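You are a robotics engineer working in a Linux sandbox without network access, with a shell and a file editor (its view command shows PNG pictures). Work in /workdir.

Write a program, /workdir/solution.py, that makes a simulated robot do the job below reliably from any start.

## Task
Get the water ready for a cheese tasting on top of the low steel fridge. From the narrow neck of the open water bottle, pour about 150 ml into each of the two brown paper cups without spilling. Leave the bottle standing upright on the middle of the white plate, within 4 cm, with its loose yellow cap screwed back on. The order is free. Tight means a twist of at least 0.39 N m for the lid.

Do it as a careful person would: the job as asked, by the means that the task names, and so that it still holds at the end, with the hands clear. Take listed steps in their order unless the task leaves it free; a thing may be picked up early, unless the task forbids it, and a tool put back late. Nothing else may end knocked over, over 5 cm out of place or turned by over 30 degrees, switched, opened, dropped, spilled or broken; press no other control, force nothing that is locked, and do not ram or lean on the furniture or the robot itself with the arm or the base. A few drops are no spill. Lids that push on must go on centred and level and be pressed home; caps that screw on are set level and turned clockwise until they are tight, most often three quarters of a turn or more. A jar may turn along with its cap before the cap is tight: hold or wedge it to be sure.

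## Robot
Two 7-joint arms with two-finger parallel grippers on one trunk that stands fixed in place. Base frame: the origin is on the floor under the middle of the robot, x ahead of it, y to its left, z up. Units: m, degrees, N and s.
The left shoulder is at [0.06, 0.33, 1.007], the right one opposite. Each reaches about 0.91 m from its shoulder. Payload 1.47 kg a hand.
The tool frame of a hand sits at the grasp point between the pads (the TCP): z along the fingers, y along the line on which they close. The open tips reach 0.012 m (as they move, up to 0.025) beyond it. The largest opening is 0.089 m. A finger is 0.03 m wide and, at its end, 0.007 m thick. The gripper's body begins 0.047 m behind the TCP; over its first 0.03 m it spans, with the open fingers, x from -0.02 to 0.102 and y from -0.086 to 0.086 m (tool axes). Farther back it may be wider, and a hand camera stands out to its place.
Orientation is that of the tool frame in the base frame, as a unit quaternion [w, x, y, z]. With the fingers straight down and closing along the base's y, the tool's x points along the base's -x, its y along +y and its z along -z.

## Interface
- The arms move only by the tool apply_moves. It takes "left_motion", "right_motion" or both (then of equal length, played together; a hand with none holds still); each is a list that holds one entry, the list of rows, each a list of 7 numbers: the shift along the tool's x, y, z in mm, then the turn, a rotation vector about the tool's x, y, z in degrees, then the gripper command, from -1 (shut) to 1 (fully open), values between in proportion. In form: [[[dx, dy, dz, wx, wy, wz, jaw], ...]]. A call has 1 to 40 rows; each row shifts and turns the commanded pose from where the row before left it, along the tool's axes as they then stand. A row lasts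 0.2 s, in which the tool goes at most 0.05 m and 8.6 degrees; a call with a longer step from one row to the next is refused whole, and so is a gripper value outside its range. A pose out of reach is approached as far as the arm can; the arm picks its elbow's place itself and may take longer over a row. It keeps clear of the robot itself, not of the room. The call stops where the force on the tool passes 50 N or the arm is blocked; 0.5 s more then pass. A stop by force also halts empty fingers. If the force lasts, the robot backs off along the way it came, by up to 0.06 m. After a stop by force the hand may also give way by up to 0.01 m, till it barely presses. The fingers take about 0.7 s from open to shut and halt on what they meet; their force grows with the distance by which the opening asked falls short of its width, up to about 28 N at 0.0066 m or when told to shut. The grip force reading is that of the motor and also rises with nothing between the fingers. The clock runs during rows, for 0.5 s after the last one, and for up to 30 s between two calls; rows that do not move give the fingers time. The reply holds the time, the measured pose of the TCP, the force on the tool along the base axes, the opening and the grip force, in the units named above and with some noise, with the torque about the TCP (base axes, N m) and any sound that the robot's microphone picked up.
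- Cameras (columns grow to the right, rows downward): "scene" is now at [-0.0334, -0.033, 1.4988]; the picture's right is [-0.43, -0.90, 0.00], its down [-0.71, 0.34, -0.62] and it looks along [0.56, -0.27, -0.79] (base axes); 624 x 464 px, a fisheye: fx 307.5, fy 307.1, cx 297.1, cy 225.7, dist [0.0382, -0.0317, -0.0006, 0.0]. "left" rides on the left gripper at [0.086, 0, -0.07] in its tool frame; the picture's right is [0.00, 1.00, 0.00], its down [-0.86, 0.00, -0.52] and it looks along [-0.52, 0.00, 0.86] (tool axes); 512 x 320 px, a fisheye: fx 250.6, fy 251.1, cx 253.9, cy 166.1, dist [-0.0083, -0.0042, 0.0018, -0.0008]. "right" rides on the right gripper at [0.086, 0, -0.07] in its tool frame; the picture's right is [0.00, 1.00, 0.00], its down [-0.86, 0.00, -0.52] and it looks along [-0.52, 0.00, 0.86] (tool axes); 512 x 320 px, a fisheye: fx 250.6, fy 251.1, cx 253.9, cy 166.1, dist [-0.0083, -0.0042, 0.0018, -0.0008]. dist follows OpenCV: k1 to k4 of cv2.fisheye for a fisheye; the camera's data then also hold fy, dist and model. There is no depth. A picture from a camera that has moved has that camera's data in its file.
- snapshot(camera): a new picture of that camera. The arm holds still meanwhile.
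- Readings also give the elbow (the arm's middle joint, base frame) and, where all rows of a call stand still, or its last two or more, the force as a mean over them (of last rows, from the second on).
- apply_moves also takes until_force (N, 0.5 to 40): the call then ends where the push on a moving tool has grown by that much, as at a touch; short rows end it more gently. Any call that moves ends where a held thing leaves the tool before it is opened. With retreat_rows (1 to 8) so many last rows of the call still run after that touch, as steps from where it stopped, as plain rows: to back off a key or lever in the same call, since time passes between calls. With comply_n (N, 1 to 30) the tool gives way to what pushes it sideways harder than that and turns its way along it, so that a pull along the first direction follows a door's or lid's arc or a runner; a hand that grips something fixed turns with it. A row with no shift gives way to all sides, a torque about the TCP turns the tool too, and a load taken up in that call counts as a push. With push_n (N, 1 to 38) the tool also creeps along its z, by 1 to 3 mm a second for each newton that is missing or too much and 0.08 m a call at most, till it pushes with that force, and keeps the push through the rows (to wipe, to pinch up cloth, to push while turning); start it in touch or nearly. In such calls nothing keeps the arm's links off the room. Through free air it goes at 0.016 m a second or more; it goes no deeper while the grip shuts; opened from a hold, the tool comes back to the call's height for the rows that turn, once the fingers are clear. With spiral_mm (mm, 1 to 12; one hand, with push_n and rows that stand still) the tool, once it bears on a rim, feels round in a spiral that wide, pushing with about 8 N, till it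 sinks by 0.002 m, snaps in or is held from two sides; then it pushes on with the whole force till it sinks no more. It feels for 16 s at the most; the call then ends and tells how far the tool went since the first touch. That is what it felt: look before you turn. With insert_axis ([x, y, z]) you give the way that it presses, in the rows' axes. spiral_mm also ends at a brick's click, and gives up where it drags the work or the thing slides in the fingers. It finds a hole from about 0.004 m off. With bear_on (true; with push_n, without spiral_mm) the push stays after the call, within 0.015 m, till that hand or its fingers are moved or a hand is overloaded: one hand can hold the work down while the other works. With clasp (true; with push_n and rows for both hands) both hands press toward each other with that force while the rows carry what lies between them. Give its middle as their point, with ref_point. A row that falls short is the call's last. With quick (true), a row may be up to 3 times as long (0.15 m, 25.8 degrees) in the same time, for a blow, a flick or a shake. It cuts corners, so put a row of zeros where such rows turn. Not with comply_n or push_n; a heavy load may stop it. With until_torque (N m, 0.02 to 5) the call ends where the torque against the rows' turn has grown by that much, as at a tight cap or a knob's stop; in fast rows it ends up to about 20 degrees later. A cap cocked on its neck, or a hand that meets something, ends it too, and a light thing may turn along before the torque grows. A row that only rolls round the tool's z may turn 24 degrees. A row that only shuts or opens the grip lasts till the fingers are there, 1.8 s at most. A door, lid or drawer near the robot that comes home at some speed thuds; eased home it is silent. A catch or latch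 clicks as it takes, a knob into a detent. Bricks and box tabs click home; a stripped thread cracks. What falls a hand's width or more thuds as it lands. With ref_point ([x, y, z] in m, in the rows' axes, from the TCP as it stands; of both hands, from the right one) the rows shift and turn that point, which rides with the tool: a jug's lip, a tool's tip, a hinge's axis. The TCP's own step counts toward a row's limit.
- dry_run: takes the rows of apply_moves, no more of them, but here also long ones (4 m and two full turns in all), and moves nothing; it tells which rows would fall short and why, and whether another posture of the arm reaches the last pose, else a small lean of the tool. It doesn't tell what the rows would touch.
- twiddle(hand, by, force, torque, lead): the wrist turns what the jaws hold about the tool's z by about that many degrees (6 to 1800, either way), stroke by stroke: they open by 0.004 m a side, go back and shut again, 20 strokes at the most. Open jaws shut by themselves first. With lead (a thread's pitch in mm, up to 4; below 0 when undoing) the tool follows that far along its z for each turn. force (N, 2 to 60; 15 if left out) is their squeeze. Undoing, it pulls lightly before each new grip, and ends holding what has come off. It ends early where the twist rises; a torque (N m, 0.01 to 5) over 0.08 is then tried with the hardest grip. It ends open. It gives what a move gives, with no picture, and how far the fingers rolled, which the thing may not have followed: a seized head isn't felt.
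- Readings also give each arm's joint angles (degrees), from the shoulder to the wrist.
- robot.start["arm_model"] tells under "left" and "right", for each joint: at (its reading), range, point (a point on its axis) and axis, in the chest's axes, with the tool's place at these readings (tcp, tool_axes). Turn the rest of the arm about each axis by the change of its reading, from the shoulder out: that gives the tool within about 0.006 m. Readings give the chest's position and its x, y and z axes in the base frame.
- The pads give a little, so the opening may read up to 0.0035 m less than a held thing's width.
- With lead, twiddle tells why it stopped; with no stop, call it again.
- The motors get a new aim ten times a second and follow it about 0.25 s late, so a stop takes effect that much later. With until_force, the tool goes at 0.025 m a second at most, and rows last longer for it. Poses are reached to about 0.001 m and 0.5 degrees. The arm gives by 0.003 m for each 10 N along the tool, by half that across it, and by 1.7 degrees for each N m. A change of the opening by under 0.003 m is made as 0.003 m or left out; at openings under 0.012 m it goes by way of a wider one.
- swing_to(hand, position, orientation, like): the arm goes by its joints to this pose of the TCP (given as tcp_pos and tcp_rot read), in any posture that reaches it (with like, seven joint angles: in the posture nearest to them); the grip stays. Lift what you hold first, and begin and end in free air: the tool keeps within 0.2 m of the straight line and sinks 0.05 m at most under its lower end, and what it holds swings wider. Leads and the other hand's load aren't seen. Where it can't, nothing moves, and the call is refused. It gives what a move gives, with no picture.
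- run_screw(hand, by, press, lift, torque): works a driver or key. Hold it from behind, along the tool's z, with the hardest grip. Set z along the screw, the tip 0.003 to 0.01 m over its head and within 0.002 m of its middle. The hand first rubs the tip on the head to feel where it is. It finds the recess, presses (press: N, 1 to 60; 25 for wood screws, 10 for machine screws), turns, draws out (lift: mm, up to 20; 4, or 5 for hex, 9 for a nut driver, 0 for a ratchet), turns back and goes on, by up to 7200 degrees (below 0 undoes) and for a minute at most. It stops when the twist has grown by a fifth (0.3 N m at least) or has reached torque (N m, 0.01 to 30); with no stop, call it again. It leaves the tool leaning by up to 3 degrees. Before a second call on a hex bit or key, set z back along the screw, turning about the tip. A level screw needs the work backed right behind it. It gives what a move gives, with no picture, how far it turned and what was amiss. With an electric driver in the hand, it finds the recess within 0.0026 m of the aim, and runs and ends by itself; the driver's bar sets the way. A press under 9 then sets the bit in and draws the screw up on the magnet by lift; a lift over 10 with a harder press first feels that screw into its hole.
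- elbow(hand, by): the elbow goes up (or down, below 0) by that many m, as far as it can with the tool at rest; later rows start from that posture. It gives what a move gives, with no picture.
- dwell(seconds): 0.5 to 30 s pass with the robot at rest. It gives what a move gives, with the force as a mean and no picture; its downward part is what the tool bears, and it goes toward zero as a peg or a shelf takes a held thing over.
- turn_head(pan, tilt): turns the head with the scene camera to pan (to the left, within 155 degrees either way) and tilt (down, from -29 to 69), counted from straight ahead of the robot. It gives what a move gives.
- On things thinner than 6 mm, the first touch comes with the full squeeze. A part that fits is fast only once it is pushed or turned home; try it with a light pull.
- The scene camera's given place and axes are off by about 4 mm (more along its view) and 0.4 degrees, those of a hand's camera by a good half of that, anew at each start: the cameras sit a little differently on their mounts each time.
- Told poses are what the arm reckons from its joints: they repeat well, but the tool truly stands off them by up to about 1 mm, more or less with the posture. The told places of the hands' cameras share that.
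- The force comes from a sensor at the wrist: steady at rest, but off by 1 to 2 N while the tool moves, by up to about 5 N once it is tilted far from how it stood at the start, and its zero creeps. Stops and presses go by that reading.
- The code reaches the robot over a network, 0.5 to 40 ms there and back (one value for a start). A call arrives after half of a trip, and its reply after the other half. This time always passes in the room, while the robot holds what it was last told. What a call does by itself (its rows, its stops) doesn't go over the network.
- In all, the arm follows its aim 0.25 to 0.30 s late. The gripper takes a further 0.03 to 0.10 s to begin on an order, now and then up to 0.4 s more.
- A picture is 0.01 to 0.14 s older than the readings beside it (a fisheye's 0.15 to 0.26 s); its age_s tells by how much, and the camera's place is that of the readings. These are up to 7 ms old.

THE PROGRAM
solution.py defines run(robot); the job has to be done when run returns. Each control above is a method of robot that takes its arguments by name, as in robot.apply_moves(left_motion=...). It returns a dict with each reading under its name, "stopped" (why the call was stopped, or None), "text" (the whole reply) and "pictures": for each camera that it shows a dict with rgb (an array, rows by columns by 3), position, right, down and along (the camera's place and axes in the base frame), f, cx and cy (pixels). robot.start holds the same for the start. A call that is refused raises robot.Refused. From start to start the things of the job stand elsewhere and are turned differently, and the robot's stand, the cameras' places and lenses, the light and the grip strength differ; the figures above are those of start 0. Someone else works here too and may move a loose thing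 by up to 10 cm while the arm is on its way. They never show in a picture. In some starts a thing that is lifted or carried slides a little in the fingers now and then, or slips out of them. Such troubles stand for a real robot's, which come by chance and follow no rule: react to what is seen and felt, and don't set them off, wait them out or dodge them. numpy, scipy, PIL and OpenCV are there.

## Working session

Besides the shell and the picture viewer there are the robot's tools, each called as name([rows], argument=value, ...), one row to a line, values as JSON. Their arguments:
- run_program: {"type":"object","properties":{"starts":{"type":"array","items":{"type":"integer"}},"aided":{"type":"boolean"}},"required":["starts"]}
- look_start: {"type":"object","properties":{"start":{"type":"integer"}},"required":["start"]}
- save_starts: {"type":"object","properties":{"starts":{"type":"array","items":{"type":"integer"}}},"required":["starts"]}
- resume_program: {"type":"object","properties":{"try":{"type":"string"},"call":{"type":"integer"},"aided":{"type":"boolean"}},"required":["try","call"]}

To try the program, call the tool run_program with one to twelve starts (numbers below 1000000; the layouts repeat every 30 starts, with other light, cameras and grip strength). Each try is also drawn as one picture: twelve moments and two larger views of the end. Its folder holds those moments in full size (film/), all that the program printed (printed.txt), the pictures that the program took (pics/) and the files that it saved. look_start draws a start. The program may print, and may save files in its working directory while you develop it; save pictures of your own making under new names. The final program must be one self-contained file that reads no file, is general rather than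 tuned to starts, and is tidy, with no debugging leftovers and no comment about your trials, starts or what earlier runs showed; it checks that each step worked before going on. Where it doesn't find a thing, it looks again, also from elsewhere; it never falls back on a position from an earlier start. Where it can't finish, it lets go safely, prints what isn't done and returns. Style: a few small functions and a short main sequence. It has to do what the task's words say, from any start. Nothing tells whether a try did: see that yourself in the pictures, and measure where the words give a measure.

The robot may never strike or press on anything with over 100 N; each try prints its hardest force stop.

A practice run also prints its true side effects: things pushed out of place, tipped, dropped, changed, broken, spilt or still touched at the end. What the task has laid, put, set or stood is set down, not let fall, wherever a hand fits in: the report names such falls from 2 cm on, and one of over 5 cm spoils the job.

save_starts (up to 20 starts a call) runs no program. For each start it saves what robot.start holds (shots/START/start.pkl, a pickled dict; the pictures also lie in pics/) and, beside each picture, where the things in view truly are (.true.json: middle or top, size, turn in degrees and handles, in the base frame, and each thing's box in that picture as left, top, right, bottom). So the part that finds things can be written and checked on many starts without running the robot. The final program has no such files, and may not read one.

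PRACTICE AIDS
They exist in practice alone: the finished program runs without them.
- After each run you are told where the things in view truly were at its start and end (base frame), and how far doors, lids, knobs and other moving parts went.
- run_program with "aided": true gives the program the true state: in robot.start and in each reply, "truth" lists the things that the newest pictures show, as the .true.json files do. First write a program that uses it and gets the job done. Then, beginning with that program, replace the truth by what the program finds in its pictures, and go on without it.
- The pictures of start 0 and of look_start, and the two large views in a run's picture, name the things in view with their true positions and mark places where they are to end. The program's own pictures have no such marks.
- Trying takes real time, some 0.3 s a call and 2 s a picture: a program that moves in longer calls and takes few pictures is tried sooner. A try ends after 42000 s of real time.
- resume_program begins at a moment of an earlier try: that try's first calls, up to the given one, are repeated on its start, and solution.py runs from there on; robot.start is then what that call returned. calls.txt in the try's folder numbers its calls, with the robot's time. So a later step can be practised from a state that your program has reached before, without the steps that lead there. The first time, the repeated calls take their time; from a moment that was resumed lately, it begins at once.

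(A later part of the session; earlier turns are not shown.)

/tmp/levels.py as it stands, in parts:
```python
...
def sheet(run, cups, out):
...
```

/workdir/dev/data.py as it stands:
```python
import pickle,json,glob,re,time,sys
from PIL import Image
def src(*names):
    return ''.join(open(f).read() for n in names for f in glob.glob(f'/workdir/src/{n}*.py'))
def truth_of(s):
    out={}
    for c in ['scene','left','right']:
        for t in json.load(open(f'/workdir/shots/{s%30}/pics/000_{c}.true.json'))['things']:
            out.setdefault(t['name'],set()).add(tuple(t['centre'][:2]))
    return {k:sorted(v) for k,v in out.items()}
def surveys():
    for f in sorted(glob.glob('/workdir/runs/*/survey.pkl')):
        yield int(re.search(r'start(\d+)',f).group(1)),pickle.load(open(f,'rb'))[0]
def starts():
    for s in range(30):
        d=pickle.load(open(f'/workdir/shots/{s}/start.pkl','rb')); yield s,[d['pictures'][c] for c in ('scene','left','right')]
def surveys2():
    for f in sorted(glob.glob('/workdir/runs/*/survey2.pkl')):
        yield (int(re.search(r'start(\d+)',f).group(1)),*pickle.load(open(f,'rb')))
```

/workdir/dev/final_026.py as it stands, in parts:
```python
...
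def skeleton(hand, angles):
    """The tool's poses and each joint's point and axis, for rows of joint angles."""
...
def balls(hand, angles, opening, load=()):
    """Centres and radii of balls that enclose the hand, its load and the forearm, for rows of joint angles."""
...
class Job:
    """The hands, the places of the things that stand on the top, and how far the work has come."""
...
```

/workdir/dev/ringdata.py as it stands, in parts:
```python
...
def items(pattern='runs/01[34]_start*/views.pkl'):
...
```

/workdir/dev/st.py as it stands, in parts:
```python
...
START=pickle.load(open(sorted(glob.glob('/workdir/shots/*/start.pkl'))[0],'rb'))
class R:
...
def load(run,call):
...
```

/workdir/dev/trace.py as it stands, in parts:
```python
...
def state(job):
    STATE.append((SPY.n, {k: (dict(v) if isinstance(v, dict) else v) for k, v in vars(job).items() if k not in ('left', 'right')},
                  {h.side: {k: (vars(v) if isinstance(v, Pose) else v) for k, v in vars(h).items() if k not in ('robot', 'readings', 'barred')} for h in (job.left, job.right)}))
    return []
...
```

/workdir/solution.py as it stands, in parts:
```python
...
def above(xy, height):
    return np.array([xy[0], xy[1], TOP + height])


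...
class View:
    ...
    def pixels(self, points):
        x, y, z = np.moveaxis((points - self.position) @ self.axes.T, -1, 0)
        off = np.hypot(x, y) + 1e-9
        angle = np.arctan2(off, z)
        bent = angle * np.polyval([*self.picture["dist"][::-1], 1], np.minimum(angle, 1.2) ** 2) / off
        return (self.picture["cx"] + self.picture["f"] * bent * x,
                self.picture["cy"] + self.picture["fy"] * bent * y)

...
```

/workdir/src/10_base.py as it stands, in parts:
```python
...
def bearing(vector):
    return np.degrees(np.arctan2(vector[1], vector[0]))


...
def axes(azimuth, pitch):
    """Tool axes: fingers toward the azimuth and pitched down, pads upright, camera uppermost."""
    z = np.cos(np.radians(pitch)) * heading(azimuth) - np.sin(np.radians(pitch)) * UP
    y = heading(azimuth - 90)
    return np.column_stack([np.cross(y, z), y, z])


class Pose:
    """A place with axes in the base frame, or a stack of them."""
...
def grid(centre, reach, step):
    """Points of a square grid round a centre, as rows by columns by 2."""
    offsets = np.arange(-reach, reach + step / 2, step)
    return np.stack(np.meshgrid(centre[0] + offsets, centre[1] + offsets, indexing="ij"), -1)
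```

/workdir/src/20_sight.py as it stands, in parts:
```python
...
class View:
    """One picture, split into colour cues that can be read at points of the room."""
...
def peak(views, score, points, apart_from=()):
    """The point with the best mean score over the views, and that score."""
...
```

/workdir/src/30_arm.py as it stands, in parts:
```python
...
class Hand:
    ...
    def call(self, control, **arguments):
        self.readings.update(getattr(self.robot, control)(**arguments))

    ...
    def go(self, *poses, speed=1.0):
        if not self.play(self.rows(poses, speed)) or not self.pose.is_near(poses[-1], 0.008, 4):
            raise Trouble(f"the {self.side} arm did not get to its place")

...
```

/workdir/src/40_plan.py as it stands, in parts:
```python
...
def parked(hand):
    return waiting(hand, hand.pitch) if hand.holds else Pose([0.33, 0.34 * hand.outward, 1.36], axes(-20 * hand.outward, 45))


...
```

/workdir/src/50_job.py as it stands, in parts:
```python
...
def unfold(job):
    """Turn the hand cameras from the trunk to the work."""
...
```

```bash
cd /workdir && python3 - <<'E'
import sys; sys.path.insert(0,'/tmp')
from levels import *
sheet('026',{150:[(.649,-.131),(.581,-.381)],151:[(.663,.03),(.458,-.261)],152:[(.843,.045),(.543,-.026)],153:[(.669,-.113),(.515,-.175)],154:[(.691,-.044),(.479,-.124)],155:[(.665,-.12),(.491,-.321)],156:[(.666,-.088),(.504,-.03)],157:[(.536,-.03),(.612,-.256)],158:[(.8,-.124),(.538,-.093)],159:[(.691,-.08),(.511,-.326)],160:[(.688,-.132),(.527,-.231)],161:[(.597,-.129),(.507,-.295)]},'/workdir/view/levels026.png')
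# where the moved cup shows in each picture
for s,a,b in ((151,(.459,-.28),(.458,-.261)),(161,(.574,-.058),(.597,-.129))):
    print('start',s)
    for f in sorted(glob.glob(f'runs/026_start{s}/pics/*.json')):
        j=json.load(open(f)); j['rgb']=np.array(Image.open(f[:-5]+'.png').convert('RGB')); v=S.View(j)
        mid=(np.array(a)+b)/2
        xy,q=S.peak([v],S.rim_score,S.grid(mid,0.05,0.002))
        if q>0.55: print(f.split('/')[-1],xy.round(3),round(float(q),2),np.round(j['position'],2))
E
```

```text
start 151
000_left.json [ 0.457 -0.28 ] 0.63 [0.24 0.22 1.36]
000_right.json [ 0.461 -0.282] 0.71 [ 0.22 -0.08  1.34]
012_left.json [ 0.465 -0.286] 0.66 [0.39 0.26 1.38]
014_left.json [ 0.463 -0.282] 0.73 [0.39 0.1  1.38]
017_left.json [ 0.467 -0.286] 0.55 [0.34 0.34 1.47]
019_right.json [ 0.459 -0.276] 0.66 [ 0.39 -0.26  1.38]
021_right.json [ 0.449 -0.266] 0.65 [ 0.39 -0.1   1.38]
024_right.json [ 0.461 -0.276] 0.64 [ 0.34 -0.34  1.47]
048_right.json [ 0.449 -0.31 ] 0.6 [ 0.37 -0.15  1.23]
051_right.json [ 0.461 -0.28 ] 0.85 [ 0.42 -0.22  1.2 ]
058_right.json [ 0.461 -0.28 ] 0.82 [ 0.42 -0.22  1.2 ]
061_right.json [ 0.461 -0.282] 0.6 [ 0.38 -0.16  1.24]
065_right.json [ 0.461 -0.278] 0.63 [ 0.32 -0.22  1.24]
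067_right.json [ 0.461 -0.28 ] 0.81 [ 0.39 -0.26  1.2 ]
074_right.json [ 0.461 -0.28 ] 0.79 [ 0.39 -0.26  1.2 ]
080_right.json [ 0.461 -0.278] 0.78 [ 0.39 -0.26  1.2 ]
082_right.json [ 0.411 -0.22 ] 0.68 [ 0.34 -0.22  1.24]
118_left.json [ 0.463 -0.264] 0.61 [0.39 0.26 1.38]
120_left.json [ 0.459 -0.266] 0.67 [0.39 0.1  1.38]
122_left.json [ 0.465 -0.264] 0.55 [0.34 0.34 1.47]
124_right.json [ 0.457 -0.258] 0.67 [ 0.39 -0.26  1.38]
126_right.json [ 0.463 -0.26 ] 0.66 [ 0.39 -0.1   1.38]
129_right.json [ 0.459 -0.256] 0.69 [ 0.34 -0.34  1.47]
130_scene.json [ 0.457 -0.256] 0.56 [-0.02 -0.    1.51]
156_left.json [ 0.461 -0.268] 0.85 [0.49 0.07 1.27]
176_left.json [ 0.461 -0.266] 0.6 [0.39 0.26 1.38]
178_left.json [ 0.459 -0.266] 0.7 [0.39 0.1  1.38]
183_right.json [ 0.459 -0.258] 0.66 [ 0.39 -0.26  1.38]
185_right.json [ 0.457 -0.262] 0.66 [ 0.39 -0.1   1.38]
187_right.json [ 0.459 -0.256] 0.68 [ 0.34 -0.34  1.47]
188_scene.json [ 0.459 -0.256] 0.58 [-0.02 -0.    1.51]
192_left.json [ 0.461 -0.266] 0.73 [0.46 0.16 1.24]
194_left.json [ 0.463 -0.266] 0.61 [0.48 0.14 1.16]
200_left.json [ 0.461 -0.27 ] 0.61 [0.5  0.1  1.11]
202_left.json [ 0.459 -0.268] 0.8 [0.49 0.1  1.23]
207_right.json [ 0.459 -0.256] 0.69 [ 0.34 -0.34  1.47]
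208_scene.json [ 0.457 -0.256] 0.57 [-0.02 -0.    1.51]
220_left.json [ 0.463 -0.266] 0.63 [0.39 0.26 1.38]
222_left.json [ 0.465 -0.266] 0.71 [0.39 0.1  1.38]
227_right.json [ 0.457 -0.258] 0.67 [ 0.39 -0.26  1.38]
229_right.json [ 0.459 -0.262] 0.65 [ 0.39 -0.1   1.38]
231_right.json [ 0.459 -0.256] 0.7 [ 0.34 -0.34  1.47]
232_scene.json [ 0.459 -0.256] 0.58 [-0.02 -0.    1.51]
start 161
000_right.json [ 0.575 -0.059] 0.55 [ 0.27 -0.16  1.32]
012_left.json [ 0.577 -0.059] 0.65 [0.39 0.26 1.38]
015_left.json [ 0.577 -0.059] 0.64 [0.39 0.1  1.38]
019_right.json [ 0.573 -0.055] 0.64 [ 0.39 -0.26  1.38]
022_right.json [ 0.575 -0.055] 0.67 [ 0.39 -0.1   1.38]
024_right.json [ 0.573 -0.057] 0.57 [ 0.34 -0.34  1.47]
030_left.json [ 0.575 -0.059] 0.82 [0.55 0.15 1.24]
033_left.json [ 0.573 -0.063] 0.75 [0.55 0.14 1.16]
038_left.json [ 0.597 -0.128] 0.65 [0.57 0.1  1.08]
040_left.json [ 0.599 -0.132] 0.75 [0.57 0.1  1.11]
048_left.json [ 0.599 -0.13 ] 0.64 [0.48 0.37 1.23]
049_left.json [ 0.597 -0.13 ] 0.6 [0.48 0.37 1.23]
083_right.json [ 0.63  -0.142] 0.69 [ 0.44 -0.27  1.2 ]
090_right.json [ 0.626 -0.128] 0.68 [ 0.44 -0.27  1.2 ]
096_right.json [ 0.626 -0.14 ] 0.66 [ 0.44 -0.27  1.2 ]
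101_right.json [ 0.628 -0.138] 0.67 [ 0.44 -0.27  1.2 ]
103_right.json [ 0.593 -0.13 ] 0.61 [ 0.36 -0.23  1.23]
107_right.json [ 0.597 -0.128] 0.65 [ 0.42 -0.04  1.23]
109_right.json [ 0.595 -0.126] 0.64 [ 0.5  -0.05  1.2 ]
116_left.json [ 0.601 -0.13 ] 0.61 [0.39 0.26 1.38]
118_left.json [ 0.601 -0.132] 0.7 [0.39 0.1  1.38]
141_left.json [ 0.601 -0.13 ] 0.6 [0.39 0.26 1.38]
143_left.json [ 0.601 -0.132] 0.73 [0.39 0.1  1.38]
147_right.json [ 0.597 -0.128] 0.64 [ 0.39 -0.26  1.38]
149_right.json [ 0.597 -0.128] 0.6 [ 0.39 -0.1   1.38]
176_right.json [ 0.593 -0.128] 0.78 [ 0.53 -0.13  1.2 ]
183_right.json [ 0.593 -0.128] 0.78 [ 0.52 -0.13  1.2 ]
188_right.json [ 0.593 -0.128] 0.74 [ 0.53 -0.13  1.2 ]
190_right.json [ 0.595 -0.128] 0.6 [ 0.46 -0.11  1.24]
226_left.json [ 0.597 -0.128] 0.65 [0.47 0.33 1.27]
246_left.json [ 0.601 -0.13 ] 0.61 [0.39 0.26 1.38]
248_left.json [ 0.601 -0.132] 0.7 [0.39 0.1  1.38]
252_right.json [ 0.597 -0.128] 0.68 [ 0.39 -0.26  1.38]
254_right.json [ 0.597 -0.126] 0.6 [ 0.39 -0.1   1.38]
```

View /workdir/view/levels026.png

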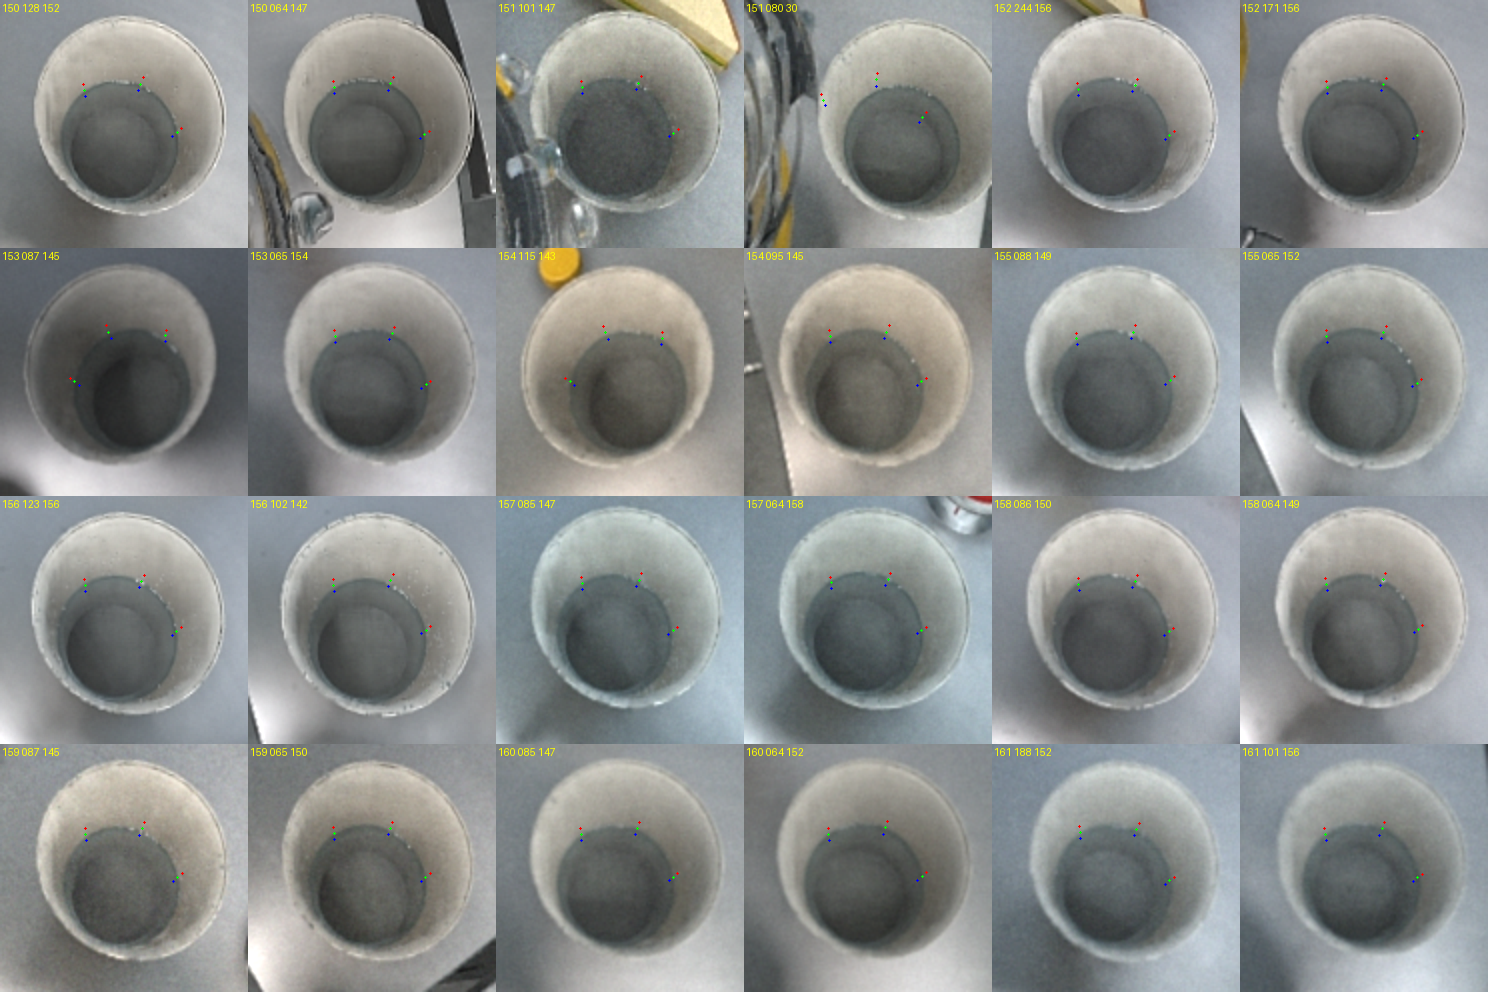

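```bash
cd /workdir && python3 - <<'E'
import json,glob,numpy as np
from PIL import Image,ImageDraw
fs=[f for f in sorted(glob.glob('runs/026_start151/pics/*.png')) if 67<=int(f.split('/')[-1][:3])<=130]
ims=[]
for f in fs:
    j=json.load(open(f[:-4]+'.json')); print(f.split('/')[-1],np.round(j['position'],3),np.round(j['along'],2),np.round(j['right'],2))
    im=Image.open(f).convert('RGB').resize((384,240)); ImageDraw.Draw(im).text((3,3),f.split('/')[-1],fill='red'); ims.append(im)
S=Image.new('RGB',(384*4,240*((len(ims)+3)//4)))
for i,im in enumerate(ims): S.paste(im,(i%4*384,i//4*240))
S.save('view/a.png')
E
ls runs/026_start151/film
```

```text
067_right.png [ 0.393 -0.26   1.2  ] [ 0.07  0.49 -0.87] [ 0.22 -0.86 -0.47]
074_right.png [ 0.393 -0.261  1.199] [ 0.08  0.5  -0.86] [ 0.22 -0.85 -0.47]
080_right.png [ 0.392 -0.258  1.2  ] [ 0.07  0.5  -0.86] [ 0.23 -0.85 -0.47]
082_right.png [ 0.338 -0.219  1.244] [ 0.53  0.15 -0.83] [ 0.27 -0.96 -0.  ]
086_right.png [0.529 0.04  1.242] [ 0.42  0.35 -0.84] [ 0.65 -0.76 -0.  ]
088_right.png [0.591 0.027 1.199] [-0.14  0.49 -0.86] [ 0.58 -0.67 -0.47]
096_right.png [0.591 0.02  1.2  ] [-0.15  0.49 -0.86] [ 0.57 -0.67 -0.48]
101_right.png [0.592 0.021 1.199] [-0.15  0.49 -0.86] [ 0.58 -0.66 -0.48]
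106_right.png [0.501 0.024 1.243] [ 0.28  0.47 -0.83] [ 0.86 -0.51  0.  ]
118_left.png [0.39  0.257 1.379] [ 0.48 -0.17 -0.86] [-0.34 -0.94  0.  ]
120_left.png [0.39  0.104 1.38 ] [ 0.51 -0.07 -0.86] [-0.14 -0.99  0.  ]
122_left.png [0.34  0.337 1.471] [ 0.23 -0.08 -0.97] [-0.34 -0.94 -0.  ]
124_right.png [ 0.39  -0.258  1.377] [ 0.48  0.18 -0.86] [ 0.34 -0.94 -0.  ]
126_right.png [ 0.389 -0.104  1.379] [ 0.51  0.07 -0.86] [ 0.14 -0.99 -0.  ]
129_right.png [ 0.34  -0.338  1.469] [ 0.23  0.08 -0.97] [ 0.34 -0.94 -0.  ]
130_scene.png [-0.02  -0.     1.508] [ 0.71 -0.   -0.71] [-0. -1.  0.]
00_0s.png
01_27s.png
02_40s.png
03_68s.png
04_91s.png
05_124s.png
06_154s.png
07_192s.png
08_217s.png
09_296s.png
10_336s.png
11_367s.png
```

View /workdir/runs/026_start151/film.png

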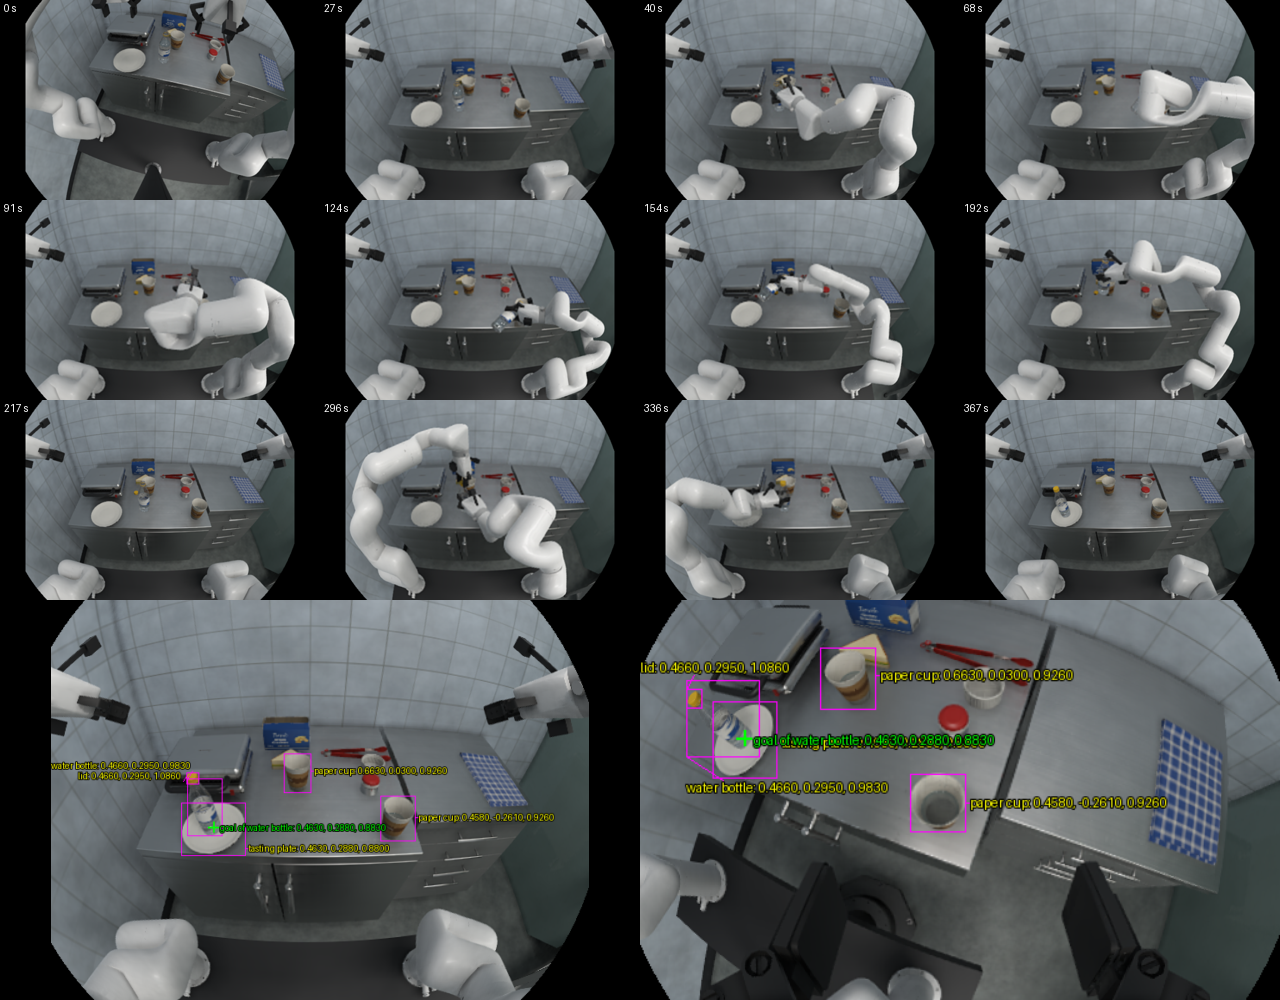

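```bash
cd /workdir && python3 - <<'E'
import json,glob,numpy as np
import solution as S
from PIL import Image,ImageDraw
j=json.load(open('runs/026_start151/pics/130_scene.json'))
ims=[]
for f in sorted(glob.glob('runs/026_start151/film/*.png'))[1:10]:
    im=Image.open(f).convert('RGB'); j['rgb']=np.array(im); v=S.View(j)
    xy,q=S.peak([v],S.rim_score,S.grid(np.array([.459,-.27]),0.03,0.002)); print(f,im.size,xy.round(3),round(q,2))
    u,w=v.pixels(S.above((.459,-.277),0.112))
    c=im.crop((int(u)-110,int(w)-100,int(u)+110,int(w)+100)).resize((440,400),Image.BICUBIC); d=ImageDraw.Draw(c); d.text((3,3),f.split('/')[-1],fill='red'); d.line((220,190,220,210),fill='red'); d.line((210,200,230,200),fill='red'); ims.append(c)
Sh=Image.new('RGB',(440*3,400*3))
for i,im in enumerate(ims): Sh.paste(im,(i%3*440,i//3*400))
Sh.save('view/b.png')
E
```

```text
runs/026_start151/film/01_27s.png (640, 400) [ 0.455 -0.252] 0.37
runs/026_start151/film/02_40s.png (640, 400) [ 0.431 -0.268] 0.14
runs/026_start151/film/03_68s.png (640, 400) [ 0.455 -0.274] 0.26
runs/026_start151/film/04_91s.png (640, 400) [ 0.429 -0.254] 0.1
runs/026_start151/film/05_124s.png (640, 400) [ 0.457 -0.264] 0.5
runs/026_start151/film/06_154s.png (640, 400) [ 0.489 -0.26 ] 0.39
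runs/026_start151/film/07_192s.png (640, 400) [ 0.489 -0.256] 0.39
runs/026_start151/film/08_217s.png (640, 400) [ 0.453 -0.254] 0.47
runs/026_start151/film/09_296s.png (640, 400) [ 0.479 -0.3  ] 0.1
```

View /workdir/view/b.png

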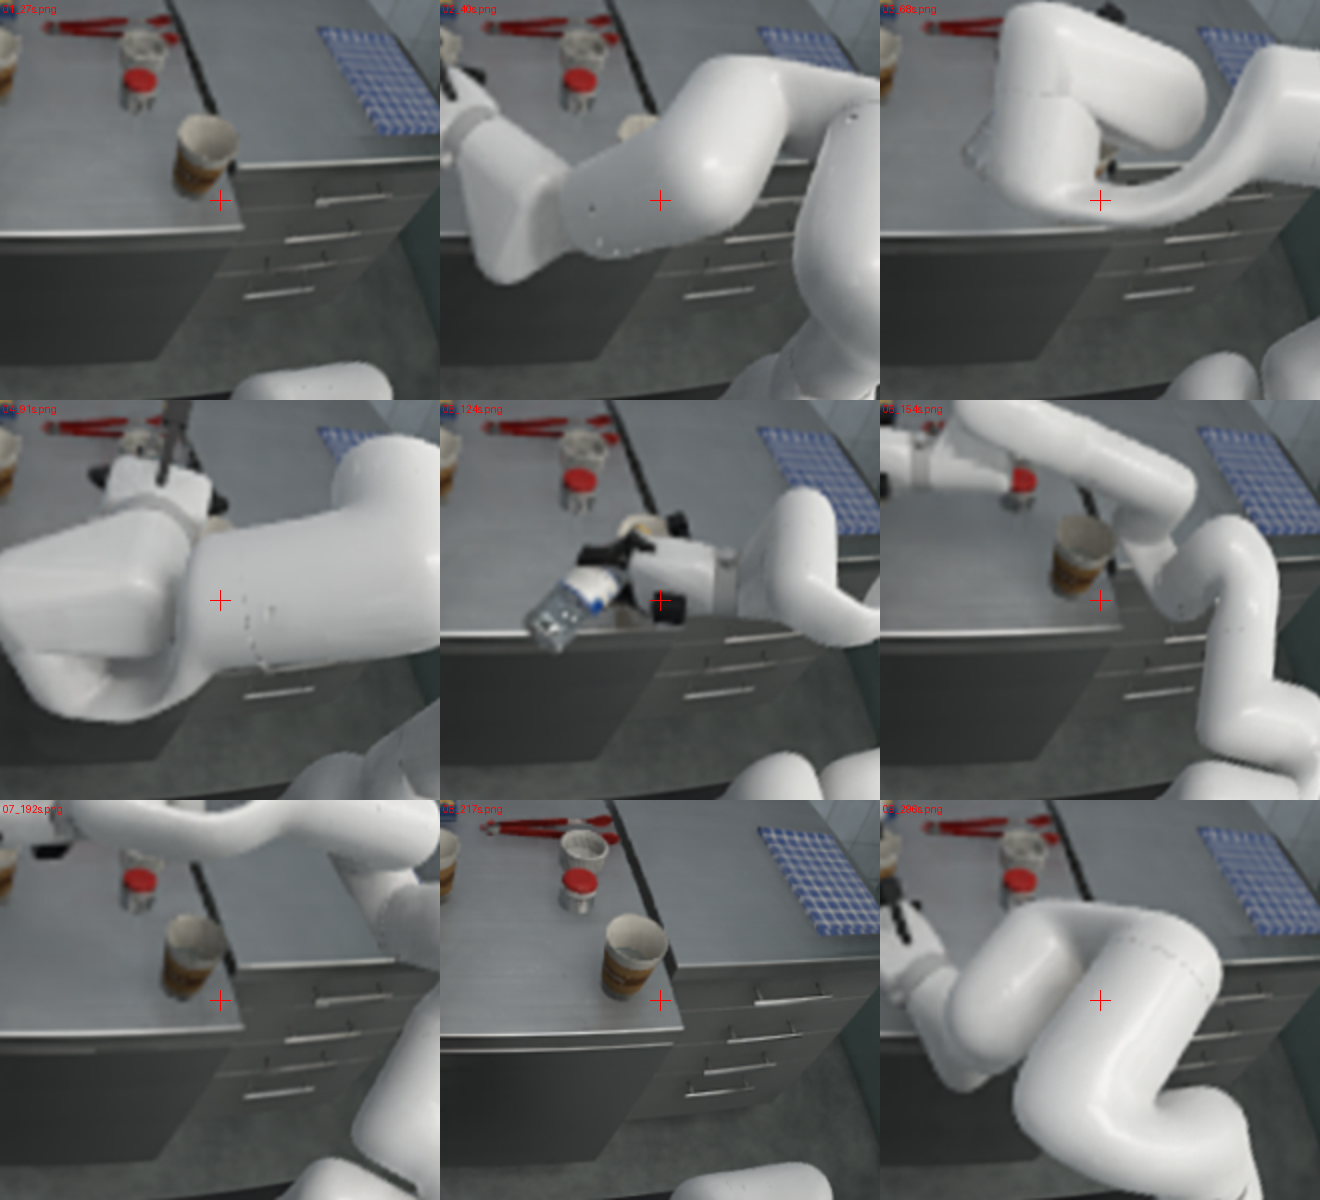

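```bash
cd /workdir && cat > solution.py <<'E'
import pickle
def run(robot):
    s={k:v for k,v in robot.start.items() if k!='pictures'}
    pickle.dump(s,open('state.pkl','wb'))
    for k in ('clock','right_joint angles','right_elbow','right_tcp_pos','right_tcp_rot','right_contact_force'): print(k,s.get(k))
E
cat dev/st.py | head -40; sed -n 1,70p dev/fake.py
```

```text
import sys,pickle,glob,numpy as np,types
src=''.join(open(f).read() for f in sorted(glob.glob('/workdir/src/*.py')))
S=types.ModuleType('S'); exec(compile(src,'sol','exec'),S.__dict__)
START=pickle.load(open(sorted(glob.glob('/workdir/shots/*/start.pkl'))[0],'rb'))
class R:
    def __init__(s,start): s.start=start
    def dry_run(s,**k): return {'text':'ok'}
def load(run,call):
    V=pickle.load(open(f'/workdir/runs/{run}/views.pkl','rb')); ST=pickle.load(open(f'/workdir/runs/{run}/state.pkl','rb'))
    st=[s for s in ST if s[0]<=call][-1]; v=[v for v in V if v[0]<=call][-1]
    start=dict(v[2]); start['arm_model']=START['arm_model']
    job=S.Job(R(start)); vars(job).update({k:x for k,x in st[1].items() if k!='foot'})
    for h in (job.left,job.right):
        for k,x in st[2][h.side].items():
            if k=='origin' and x is not None: x=S.Pose(x['position'],x['axes'])
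            setattr(h,k,x)
    return job,V
import json,re
from PIL import Image, ImageDraw
RUNS={int(re.search(r'start(\d+)',r).group(1))%30:r for r in sorted(glob.glob('/workdir/runs/019_*')+glob.glob('/workdir/runs/020_*')+glob.glob('/workdir/runs/021_*'))}
def pic(f):
    j=json.load(open(f)); j['rgb']=np.array(Image.open(f[:-5]+'.png').convert('RGB')); return j
def survey_pics(run):
    return [pic(f) for f in sorted(glob.glob(run+'/pics/*.json'))[3:10]]
import sys; sys.path.insert(0,'dev')
from data import *
from lib0 import Arm,quat2mat,mat2quat
exec(src('10','20','30','40','50','60'))
np.set_printoptions(precision=3,suppress=True,linewidth=200)
from tik import follow
np.set_printoptions(precision=3,suppress=True,linewidth=200)
import os; HUBX,HUBZ=map(float,os.environ.get('HUB','0.55,1.36').split(','))
LAY=pickle.load(open('dev/layouts.pkl','rb'))
class Fake:
    class Refused(Exception): pass
    def __init__(s,n):
        s.start={k:v for k,v in pickle.load(open(f'shots/{n}/start.pkl','rb')).items() if k!='pictures'}; s.A={h:Arm(s.start,h) for h in ('left','right')}
        s.q={h:np.radians(s.start[h+'_joint angles']) for h in s.A}; s.w={h:0.089 for h in s.A}; s.t=0; s.F=0
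    def out(s,stopped=None):
        r={'stopped':stopped,'right_mean force':[0,0,s.F],'left_mean force':[0,0,0]}
        for h in s.A:
            p,R,_,_=s.A[h].fk(s.q[h]); r.update({h+'_tcp_pos':list(p),h+'_tcp_rot':mat2quat(R),h+'_joint angles':list(np.degrees(s.q[h])),h+'_grip_width':s.w[h]+0.004*(s.w[h]<0.0501)})
        return r
    def apply_moves(s,left_motion=None,right_motion=None,**k):
        h='left' if left_motion else 'right'; rows=(left_motion or right_motion)[0]; p,R,_,_=s.A[h].fk(s.q[h]); P=[]
        assert len(rows)<=40
        touch=k.get('until_force')==4
        if touch: rows=rows[:max(1,len(rows)//2)]
        for r in rows:
            assert np.linalg.norm(r[:3])<=50 and np.linalg.norm(r[3:6])<=8.6 and -1<=r[6]<=1
            p=p+R@r[:3]/1000; R=R@turn(np.radians(r[3:6])); P.append(Pose(p,R))
        s.q[h]=follow(s.A[h],s.q[h],P); s.w[h]=(rows[-1][6]+1)/2*WIDE; s.t+=0.2*len(rows)+0.5
        return s.out('force' if touch else None)
    def dry_run(s,left_motion=None,right_motion=None):
        h='left' if left_motion else 'right'; q=s.q[h]; p,R,_,_=s.A[h].fk(q)
        for r in (left_motion or right_motion)[0]:
            p=p+R@r[:3]/1000; R=R@turn(np.radians(r[3:6])); q=follow(s.A[h],q,[Pose(p,R)]); m,d=Pose(*s.A[h].fk(q)[:2]).gap(Pose(p,R))
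            if m>0.004 or d>2: OUT.append('(dry)'); return {'text':'fall short'}
        return {'text':'ok'}
    def dwell(s,seconds): s.F=-(0.3+0.00981*float(os.environ.get('ML',372))) if s.w['right']<0.06 else 0; return s.out()
    def swing_to(s,hand,position,orientation,like):
        q,ok=s.A[hand].ik(np.array(position),quat2mat(orientation),np.radians(like)); H=getattr(JOB,hand); Q=np.degrees(np.linspace(s.q[hand],q,40)); g=room(JOB,*balls(H,Q,H.opening),JOB.pillars()).min(); OUT.append(hand[0]+'sw%d:%d:z%d'%(np.abs(np.degrees(q-s.q[hand])).max(),g*1000,1000*(skeleton(H,Q)[0].position[:,2].min()-TOP))); s.q[hand]=q; s.t+=3; return s.out()
    def turn_head(s,**k): return s.out()
    def twiddle(s,**k): s.w['left']=0.046; return s.out('torque')
Hand.look=lambda s:None
_unfold=unfold
def unfold(job):
    global JOB; JOB=job; _unfold(job)
head_view=lambda job:None
def find_things(job,views):
    P=job.places; f={'first cup':L['cups'][ORDER],'second cup':L['cups'][1-ORDER],'plate':L['plate'],'cap':P.get('cap',L['cap']),'bottle':P.get('bottle',L['bottle'])}
    if job.capped or 'cap' in (job.left.holds,job.right.holds): del f['cap']
    if 'bottle' in (job.right.holds,job.left.holds): del f['bottle']
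    return {k:(v,2) for k,v in f.items()}
front_edge=lambda v:L['front']
clutter_points=lambda *a:L['clutter']
locate=lambda views,score,guess,least,name:guess
find_ring=lambda hand,view:True
water_in_cup=lambda view,xy,e:e
cap_height=lambda job:0.005
FLIP=int(os.environ.get('FLIP',0)); NH=[0]
def is_hollow(v,xy,foot): NH[0]+=1; return FLIP and NH[0]%2
_sw=sits_well
sits_well=lambda job,hand,view:job.tight or _sw(job,hand,view)
_choose=choose; OUT=[]
def choose(job,hand,options,pillars,opening,load=()):
    t=time.time(); who=sys._getframe(1).f_code.co_name; who=(sys._getframe(2).f_code.co_name if who=='choose_carry' else who).split('_')
    try: way,label=_choose(job,hand,options,pillars,opening,load)
    except Trouble:
        g,sp=rate(job,hand,hand['joint angles'],[o[1] for o in options],pillars,opening,load); OUT.append(f'{who} FAIL gap {g[sp>4].max(initial=-1):.3f} spare {sp[g>0].max(initial=-99):.0f}'); raise
    g,sp=rate(job,hand,hand['joint angles'],[way],pillars,opening,load)
    lab=('plate' if label[1] else np.round(label[0],2)) if who[0]=='stand' else label[1] if who[-1]=='cap' and who[0]=='plan' else '' if label is None else np.round(np.array(label)*([1,1,1000] if np.size(label)==3 else 1)).astype(int)
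    OUT.append(('^' if len(load) and way[0].position[2]>1.35 else '')+('L' if hand.side=='left' and who[0] in('reach','stand') else '')+f'{who[-1][:4] if who[0]=="plan" else who[0]}{lab}:{g[0]*1000:.0f}/{sp[0]:.0f}'+('!' if g[0]<0.012 or sp[0]<12 else '')); TT.append(time.time()-t)
    return way,label
```

resume_program(try="026_start151", call=71)

```text
start 151: the program ran to its end; ended at 162 s after 0 calls; force stops 0; side effects: water bottle tipped; water bottle is still touched; picture: runs/027_start151/film.png
truly, at the start (base frame, m): water bottle middle [0.522, 0.086, 0.976], turned -18.0 degrees; paper cup middle [0.663, 0.03, 0.926], turned -153.0 degrees; paper cup middle [0.459, -0.28, 0.926], turned -147.0 degrees; tasting plate middle [0.463, 0.288, 0.88], turned 163.0 degrees
truly, at the end (base frame, m): water bottle middle [0.569, 0.113, 1.036], turned 48.0 degrees; paper cup middle [0.663, 0.03, 0.926], turned -153.0 degrees; paper cup middle [0.458, -0.263, 0.926], turned -148.0 degrees; tasting plate middle [0.463, 0.288, 0.88], turned 163.0 degrees; lid middle [0.66, 0.12, 0.876], turned -90.0 degrees; sandwich middle [0.789, 0.06, 0.892], turned -90.0 degrees; sandwich press lid middle [0.715, 0.36, 0.963], turned to -0.0 degrees (shut 0.0, open 100.0); sandwich press middle [0.738, 0.36, 0.904], turned -90.0 degrees; box of cream crackers middle [0.912, 0.08, 0.932], turned -90.0 degrees; dial middle [0.642, -0.22, 0.918], turned to 0.0 degrees (shut 0.0, open 355.0); kitchen timer middle [0.642, -0.22, 0.887], turned -90.0 degrees; ramekin middle [0.752, -0.25, 0.893], turned -90.0 degrees; tongs middle [0.857, -0.206, 0.885], turned -90.0 degrees
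truly, parts that move: sandwich press switch turns from -7 (shut) to 7 (open) degrees: -7 at the start, -7 to -7 on the way, -7 at the end; sandwich press lid turns from 0 (shut) to 100 (open) degrees: -0 at the start, -0 to -0 on the way, -0 at the end; dial turns from 0 (shut) to 355 (open) degrees: 0 at the start, 0 to 0 on the way, 0 at the end; right stock fridge door turns from 0 (shut) to 105 (open) degrees: 0 at the start, 0 to 0 on the way, 0 at the end
clock 162.3
right_joint angles [157.1, -86.9, -77.9, 83.9, 135.4, -22.6, -130.1]
right_elbow [0.3489, -0.3961, 1.034]
right_tcp_pos [0.5804, 0.1084, 1.0351]
right_tcp_rot [-0.677, 0.727, -0.098, 0.064]
right_contact_force [0.1, 0.1, -4.7]
```

```bash
cd /workdir && cp dev/final_026.py solution.py && ls runs/027_start151 runs/027_start151/film && cat dev/tlinks.py | head -60; python3 - <<'E'
import sys; sys.path.insert(0,'dev')
from st import *
np.set_printoptions(precision=3,suppress=True,linewidth=200)
s=pickle.load(open('runs/027_start151/state.pkl','rb')); print([k for k in s])
s.setdefault('arm_model',START['arm_model'])
job=S.Job(R(s)); h=job.right
q=np.array([s['right_joint angles']])
tool,pts,spins=S.skeleton(h,q); print(tool.position,'\n',pts[0],'\n',spins[0])
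c,r=S.balls(h,q,0.089)
for cup in ((.459,-.28),(.458,-.263)):
    d=np.hypot((np.linalg.norm(c[0,:,:2]-cup,axis=1)-S.CUP_R).clip(0),(c[0,:,2]-S.TOP-S.CUP_H).clip(0))-r
    print(d[-8:])
print(c[0,-8:])
print(h.model['range'])
E
```

```text
runs/027_start151:
calls.txt
film
film.png
printed.txt
solution.py
state.pkl

runs/027_start151/film:
00_0s.png
01_14s.png
02_27s.png
03_40s.png
04_52s.png
05_68s.png
06_86s.png
07_100s.png
08_116s.png
09_132s.png
10_154s.png
11_162s.png
import sys; sys.path.insert(0,'dev')
from data import *
from lib0 import Arm,quat2mat
exec(src('10','20'))
def spheres(A,q,side):
    p,R,P,Ax=A.fk(np.radians(q)); w=P[5]; y=Ax[5]; f=Ax[4]*np.sign(Ax[4]@(w-P[3])); z=R[:,2]
    S=[(w+0.0*y,0.045),(w-0.06*y,0.045),(w-0.06*y-0.06*f,0.04),(w-0.03*y-0.11*f,0.045),(w-0.16*f,0.048),(w-0.22*f,0.05)]
    S+=[(p-0.17*z,0.042),(p-0.23*z,0.045),((p-0.235*z+w)/2,0.05)]
    fg=0.0445
    for a,b,c,r in [(0, fg + 0.004, 0.004, 0.017), (0, fg + 0.016, -0.04, 0.026), (0, 0.04, -0.075, 0.03),(0, 0.016, -0.11, 0.04), (0.092, 0, -0.072, 0.024)]:
        S+=[(p+R@[a,b,c],r),(p+R@[a,-b,c],r)]
    return S
def draw(pic,r,start):
    v=View(pic); k=2; im=cv2.resize(pic['rgb'],None,fx=k,fy=k,interpolation=cv2.INTER_CUBIC)
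    for side in ('left','right'):
        for j,(c,rad) in enumerate(spheres(Arm(start,side),r[side+'_joint angles'],side)):
            d=c-v.position; D=np.linalg.norm(d); d/=D
            if D<0.2: continue
            a=np.cross(d,UP); a/=np.linalg.norm(a); b=np.cross(d,a); t=np.linspace(0,6.3,30)[:,None]
            u=np.stack(v.pixels(c+rad/np.sqrt(1-(rad/D)**2)*(np.cos(t)*a+np.sin(t)*b)),1)
            cv2.polylines(im,[(u*k).astype(np.int32)],False,(255,0,0) if j<6 else (0,160,0),1)
    return im
ims=[]
for s in (0,7,23):
    st=pickle.load(open(f'shots/{s}/start.pkl','rb'))
    V=pickle.load(open(f'runs/013_start{s}/views.pkl','rb')); n,c,r,p=[v for v in V if v[1]=='scene'][-1]
    ims.append(draw(p,r,st)[150:650,250:850])
for s in (2,9,23):
    st=pickle.load(open(f'shots/{s}/start.pkl','rb')); ims.append(cv2.resize(draw(st['pictures']['scene'],st,st),(600,500),interpolation=cv2.INTER_AREA))
Image.fromarray(np.vstack([np.hstack(ims[:3]),np.hstack(ims[3:])])).save('view/a.png')
['stopped', 'text', 'clock', 'left_tcp_pos', 'left_tcp_rot', 'left_contact_force', 'left_moment', 'left_grip_width', 'left_finger_force', 'left_joint angles', 'left_elbow', 'right_tcp_pos', 'right_tcp_rot', 'right_contact_force', 'right_moment', 'right_grip_width', 'right_finger_force', 'right_joint angles', 'right_elbow', "right joints allow a turn about the tool's z of", 'the right forearm leant on something, up to 4 N', 'chest position', 'chest axes', 'head pan, tilt', 'arm_model']
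[[0.581 0.108 1.035]] 
 [[ 0.06  -0.33   1.007]
 [ 0.06  -0.33   1.007]
 [ 0.33  -0.444  1.023]
 [ 0.349 -0.396  1.034]
 [ 0.576 -0.139  1.109]
 [ 0.576 -0.139  1.109]
 [ 0.547 -0.038  1.046]] 
 [[ 0.     0.     1.   ]
 [-0.389 -0.921  0.   ]
 [ 0.92  -0.389  0.054]
 [-0.13  -0.172  0.976]
 [ 0.466  0.859  0.214]
 [ 0.707 -0.216 -0.673]
 [ 0.226  0.971 -0.075]]
[0.141 0.167 0.129 0.082 0.045 0.031 0.053 0.119]
[0.133 0.159 0.124 0.08  0.045 0.034 0.067 0.108]
[[ 0.583 -0.142  1.103]
 [ 0.534 -0.126  1.15 ]
 [ 0.506 -0.178  1.137]
 [ 0.504 -0.227  1.106]
 [ 0.502 -0.277  1.075]
 [ 0.474 -0.328  1.062]
 [ 0.423 -0.423  1.039]
 [ 0.552 -0.132  1.081]]
[[-175.  175.]
 [-116.  118.]
 [-175.  175.]
 [  -3.  181.]
 [-175.  175.]
 [ -95.  178.]
 [-175.  175.]]
```

View /workdir/runs/027_start151/film.png

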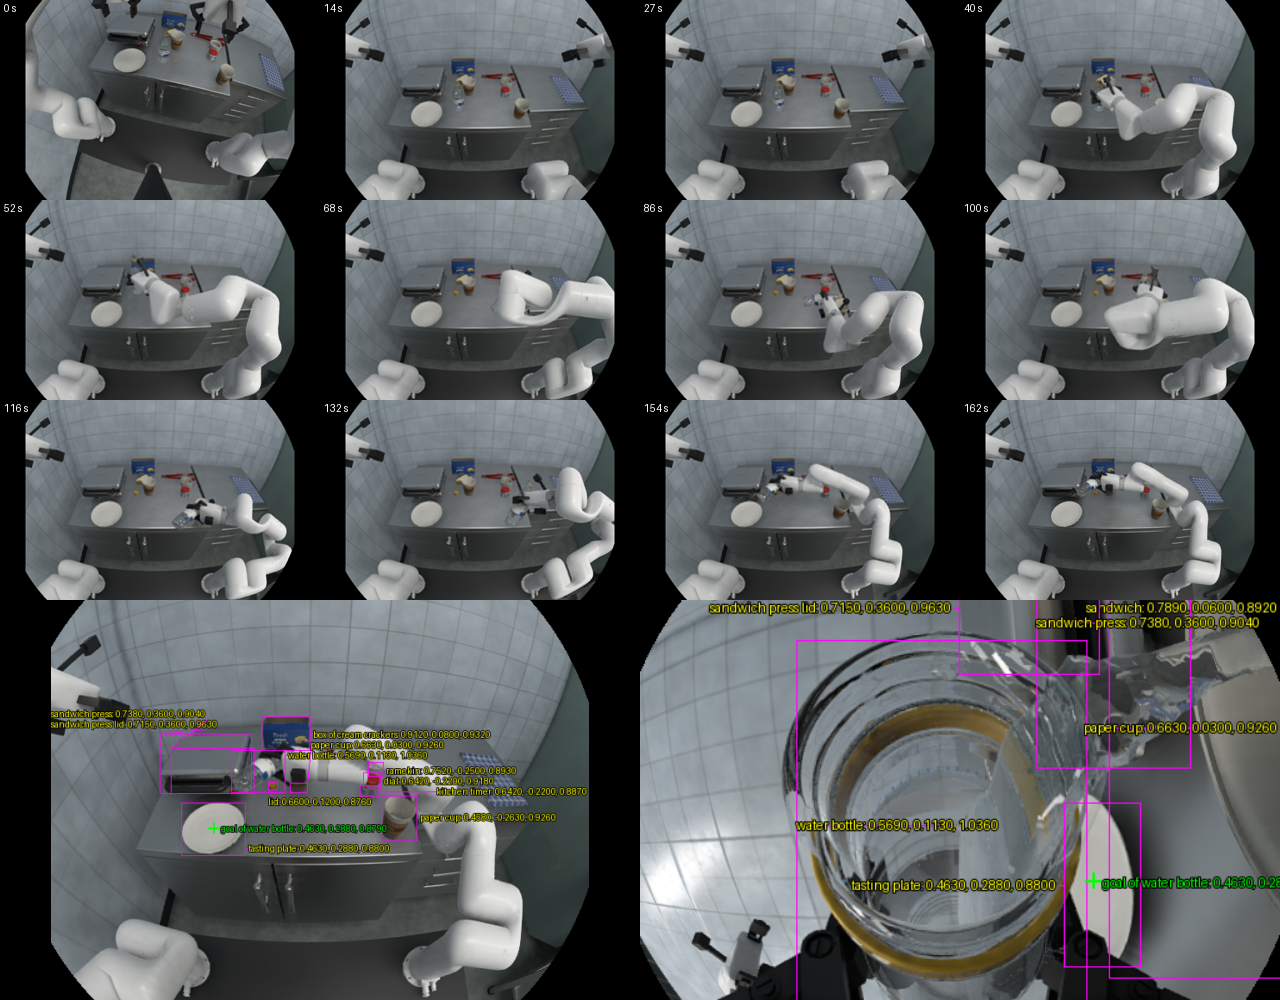

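```bash
cd /workdir && cat > dev/x6.py <<'E'


def run(robot):
    import pickle
    job = Job(robot); unfold(job); L, Rt = job.left, job.right
    out = []
    def shot(cam):
        p = robot.snapshot(camera=cam)["pictures"][cam]
        out.append((cam, p, list(Rt["joint angles"]), list(L["joint angles"])))
    def aim(position, target):
        d = np.array(target) - position; az = bearing(d); el = -np.degrees(np.arcsin(d[2] / np.linalg.norm(d)))
        return Pose(position, axes(az, el - 31))
    for q in ([157, -62, -78, 84, 135, -22, -130], [150, -55, 0, 70, 100, 30, -130], [150, -62, -130, 70, 135, 20, -130]):
        tool = skeleton(Rt, np.array([q], float))[0]
        print(q, tool.position)
        if tool.position[0][2] < 1.15: continue
        try:
            Rt.call("swing_to", hand="right", position=tool.position[0].tolist(), like=q, orientation=np.roll(Rotation.from_matrix(tool.axes[0]).as_quat(), 1).tolist())
        except robot.Refused as e:
            print(e); continue
        print(Rt["joint angles"], Rt["elbow"])
        L.call("turn_head", pan=-45, tilt=35); shot("scene")
        for p in ([0.33, 0.2, 1.15], [0.3, 0.25, 1.45]):
            try:
                L.go(aim(np.array(p), Rt["elbow"])); shot("left")
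            except Trouble as e:
                print(e)
        L.go(parked(L))
    pickle.dump((out, {k: v for k, v in robot.start.items() if k != "pictures"}), open("arm.pkl", "wb"))
E
cat src/*.py dev/x6.py > solution.py
python3 - <<'E'
import sys; sys.path.insert(0,'dev')
from st import *
np.set_printoptions(precision=3,suppress=True,linewidth=200)
job=S.Job(R(dict(START))); h=job.right
for q in ([157, -62, -78, 84, 135, -22, -130], [150, -55, 0, 70, 100, 30, -130], [150, -62, -130, 70, 135, 20, -130],[157,-50,-110,110,135,0,-130],[170,-50,-90,100,135,0,-130]):
    t,p,s=S.skeleton(h,np.array([q],float)); print(q,t.position,p[0,3],p[0,5],s[0,3])
print(h.model)
E
```

```text
[157, -62, -78, 84, 135, -22, -130] [[0.546 0.123 1.164]] [ 0.313 -0.382  1.154] [ 0.502 -0.109  1.268] [-0.504 -0.012  0.864]
[150, -55, 0, 70, 100, 30, -130] [[ 0.153 -0.449  1.815]] [ 0.242 -0.435  1.218] [ 0.23  -0.428  1.569] [-0.5   -0.866 -0.   ]
[150, -62, -130, 70, 135, 20, -130] [[ 0.882 -0.278  0.952]] [ 0.318 -0.432  1.115] [ 0.653 -0.365  1.037] [0.01  0.736 0.676]
[157, -50, -110, 110, 135, 0, -130] [[0.513 0.085 0.881]] [ 0.296 -0.377  1.182] [ 0.464 -0.092  1.062] [-0.422  0.551  0.72 ]
[170, -50, -90, 100, 135, 0, -130] [[0.366 0.263 1.104]] [ 0.29  -0.317  1.195] [0.364 0.026 1.206] [-0.633  0.112  0.766]
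{'at': array([  40.16,  -12.44,    0.51,   69.3 ,    0.2 ,  123.19, -139.3 ]), 'range': array([[-175.,  175.],
       [-116.,  118.],
       [-175.,  175.],
       [  -3.,  181.],
       [-175.,  175.],
       [ -95.,  178.],
       [-175.,  175.]]), 'point': array([[ 0.06 , -0.33 ,  0.   ],
       [ 0.06 , -0.33 ,  0.   ],
       [ 0.012, -0.371,  0.286],
       [ 0.051, -0.337,  0.297],
       [ 0.236, -0.178,  0.55 ],
       [ 0.236, -0.178,  0.55 ],
       [ 0.293, -0.128,  0.453]]), 'axis': array([[ 0.   ,  0.   ,  1.   ],
       [-0.645,  0.764,  0.   ],
       [-0.165, -0.139,  0.977],
       [-0.652,  0.759, -0.002],
       [ 0.634,  0.546,  0.547],
       [-0.653,  0.757,  0.001],
       [-0.001,  0.   , -1.   ]]), 'slides': array([False, False, False, False, False, False, False]), 'tcp': array([ 0.293, -0.128,  0.303]), 'tool_axes': array([[-1.   , -0.001,  0.001],
       [-0.001,  1.   ,  0.   ],
       [-0.001,  0.   , -1.   ]])}
```

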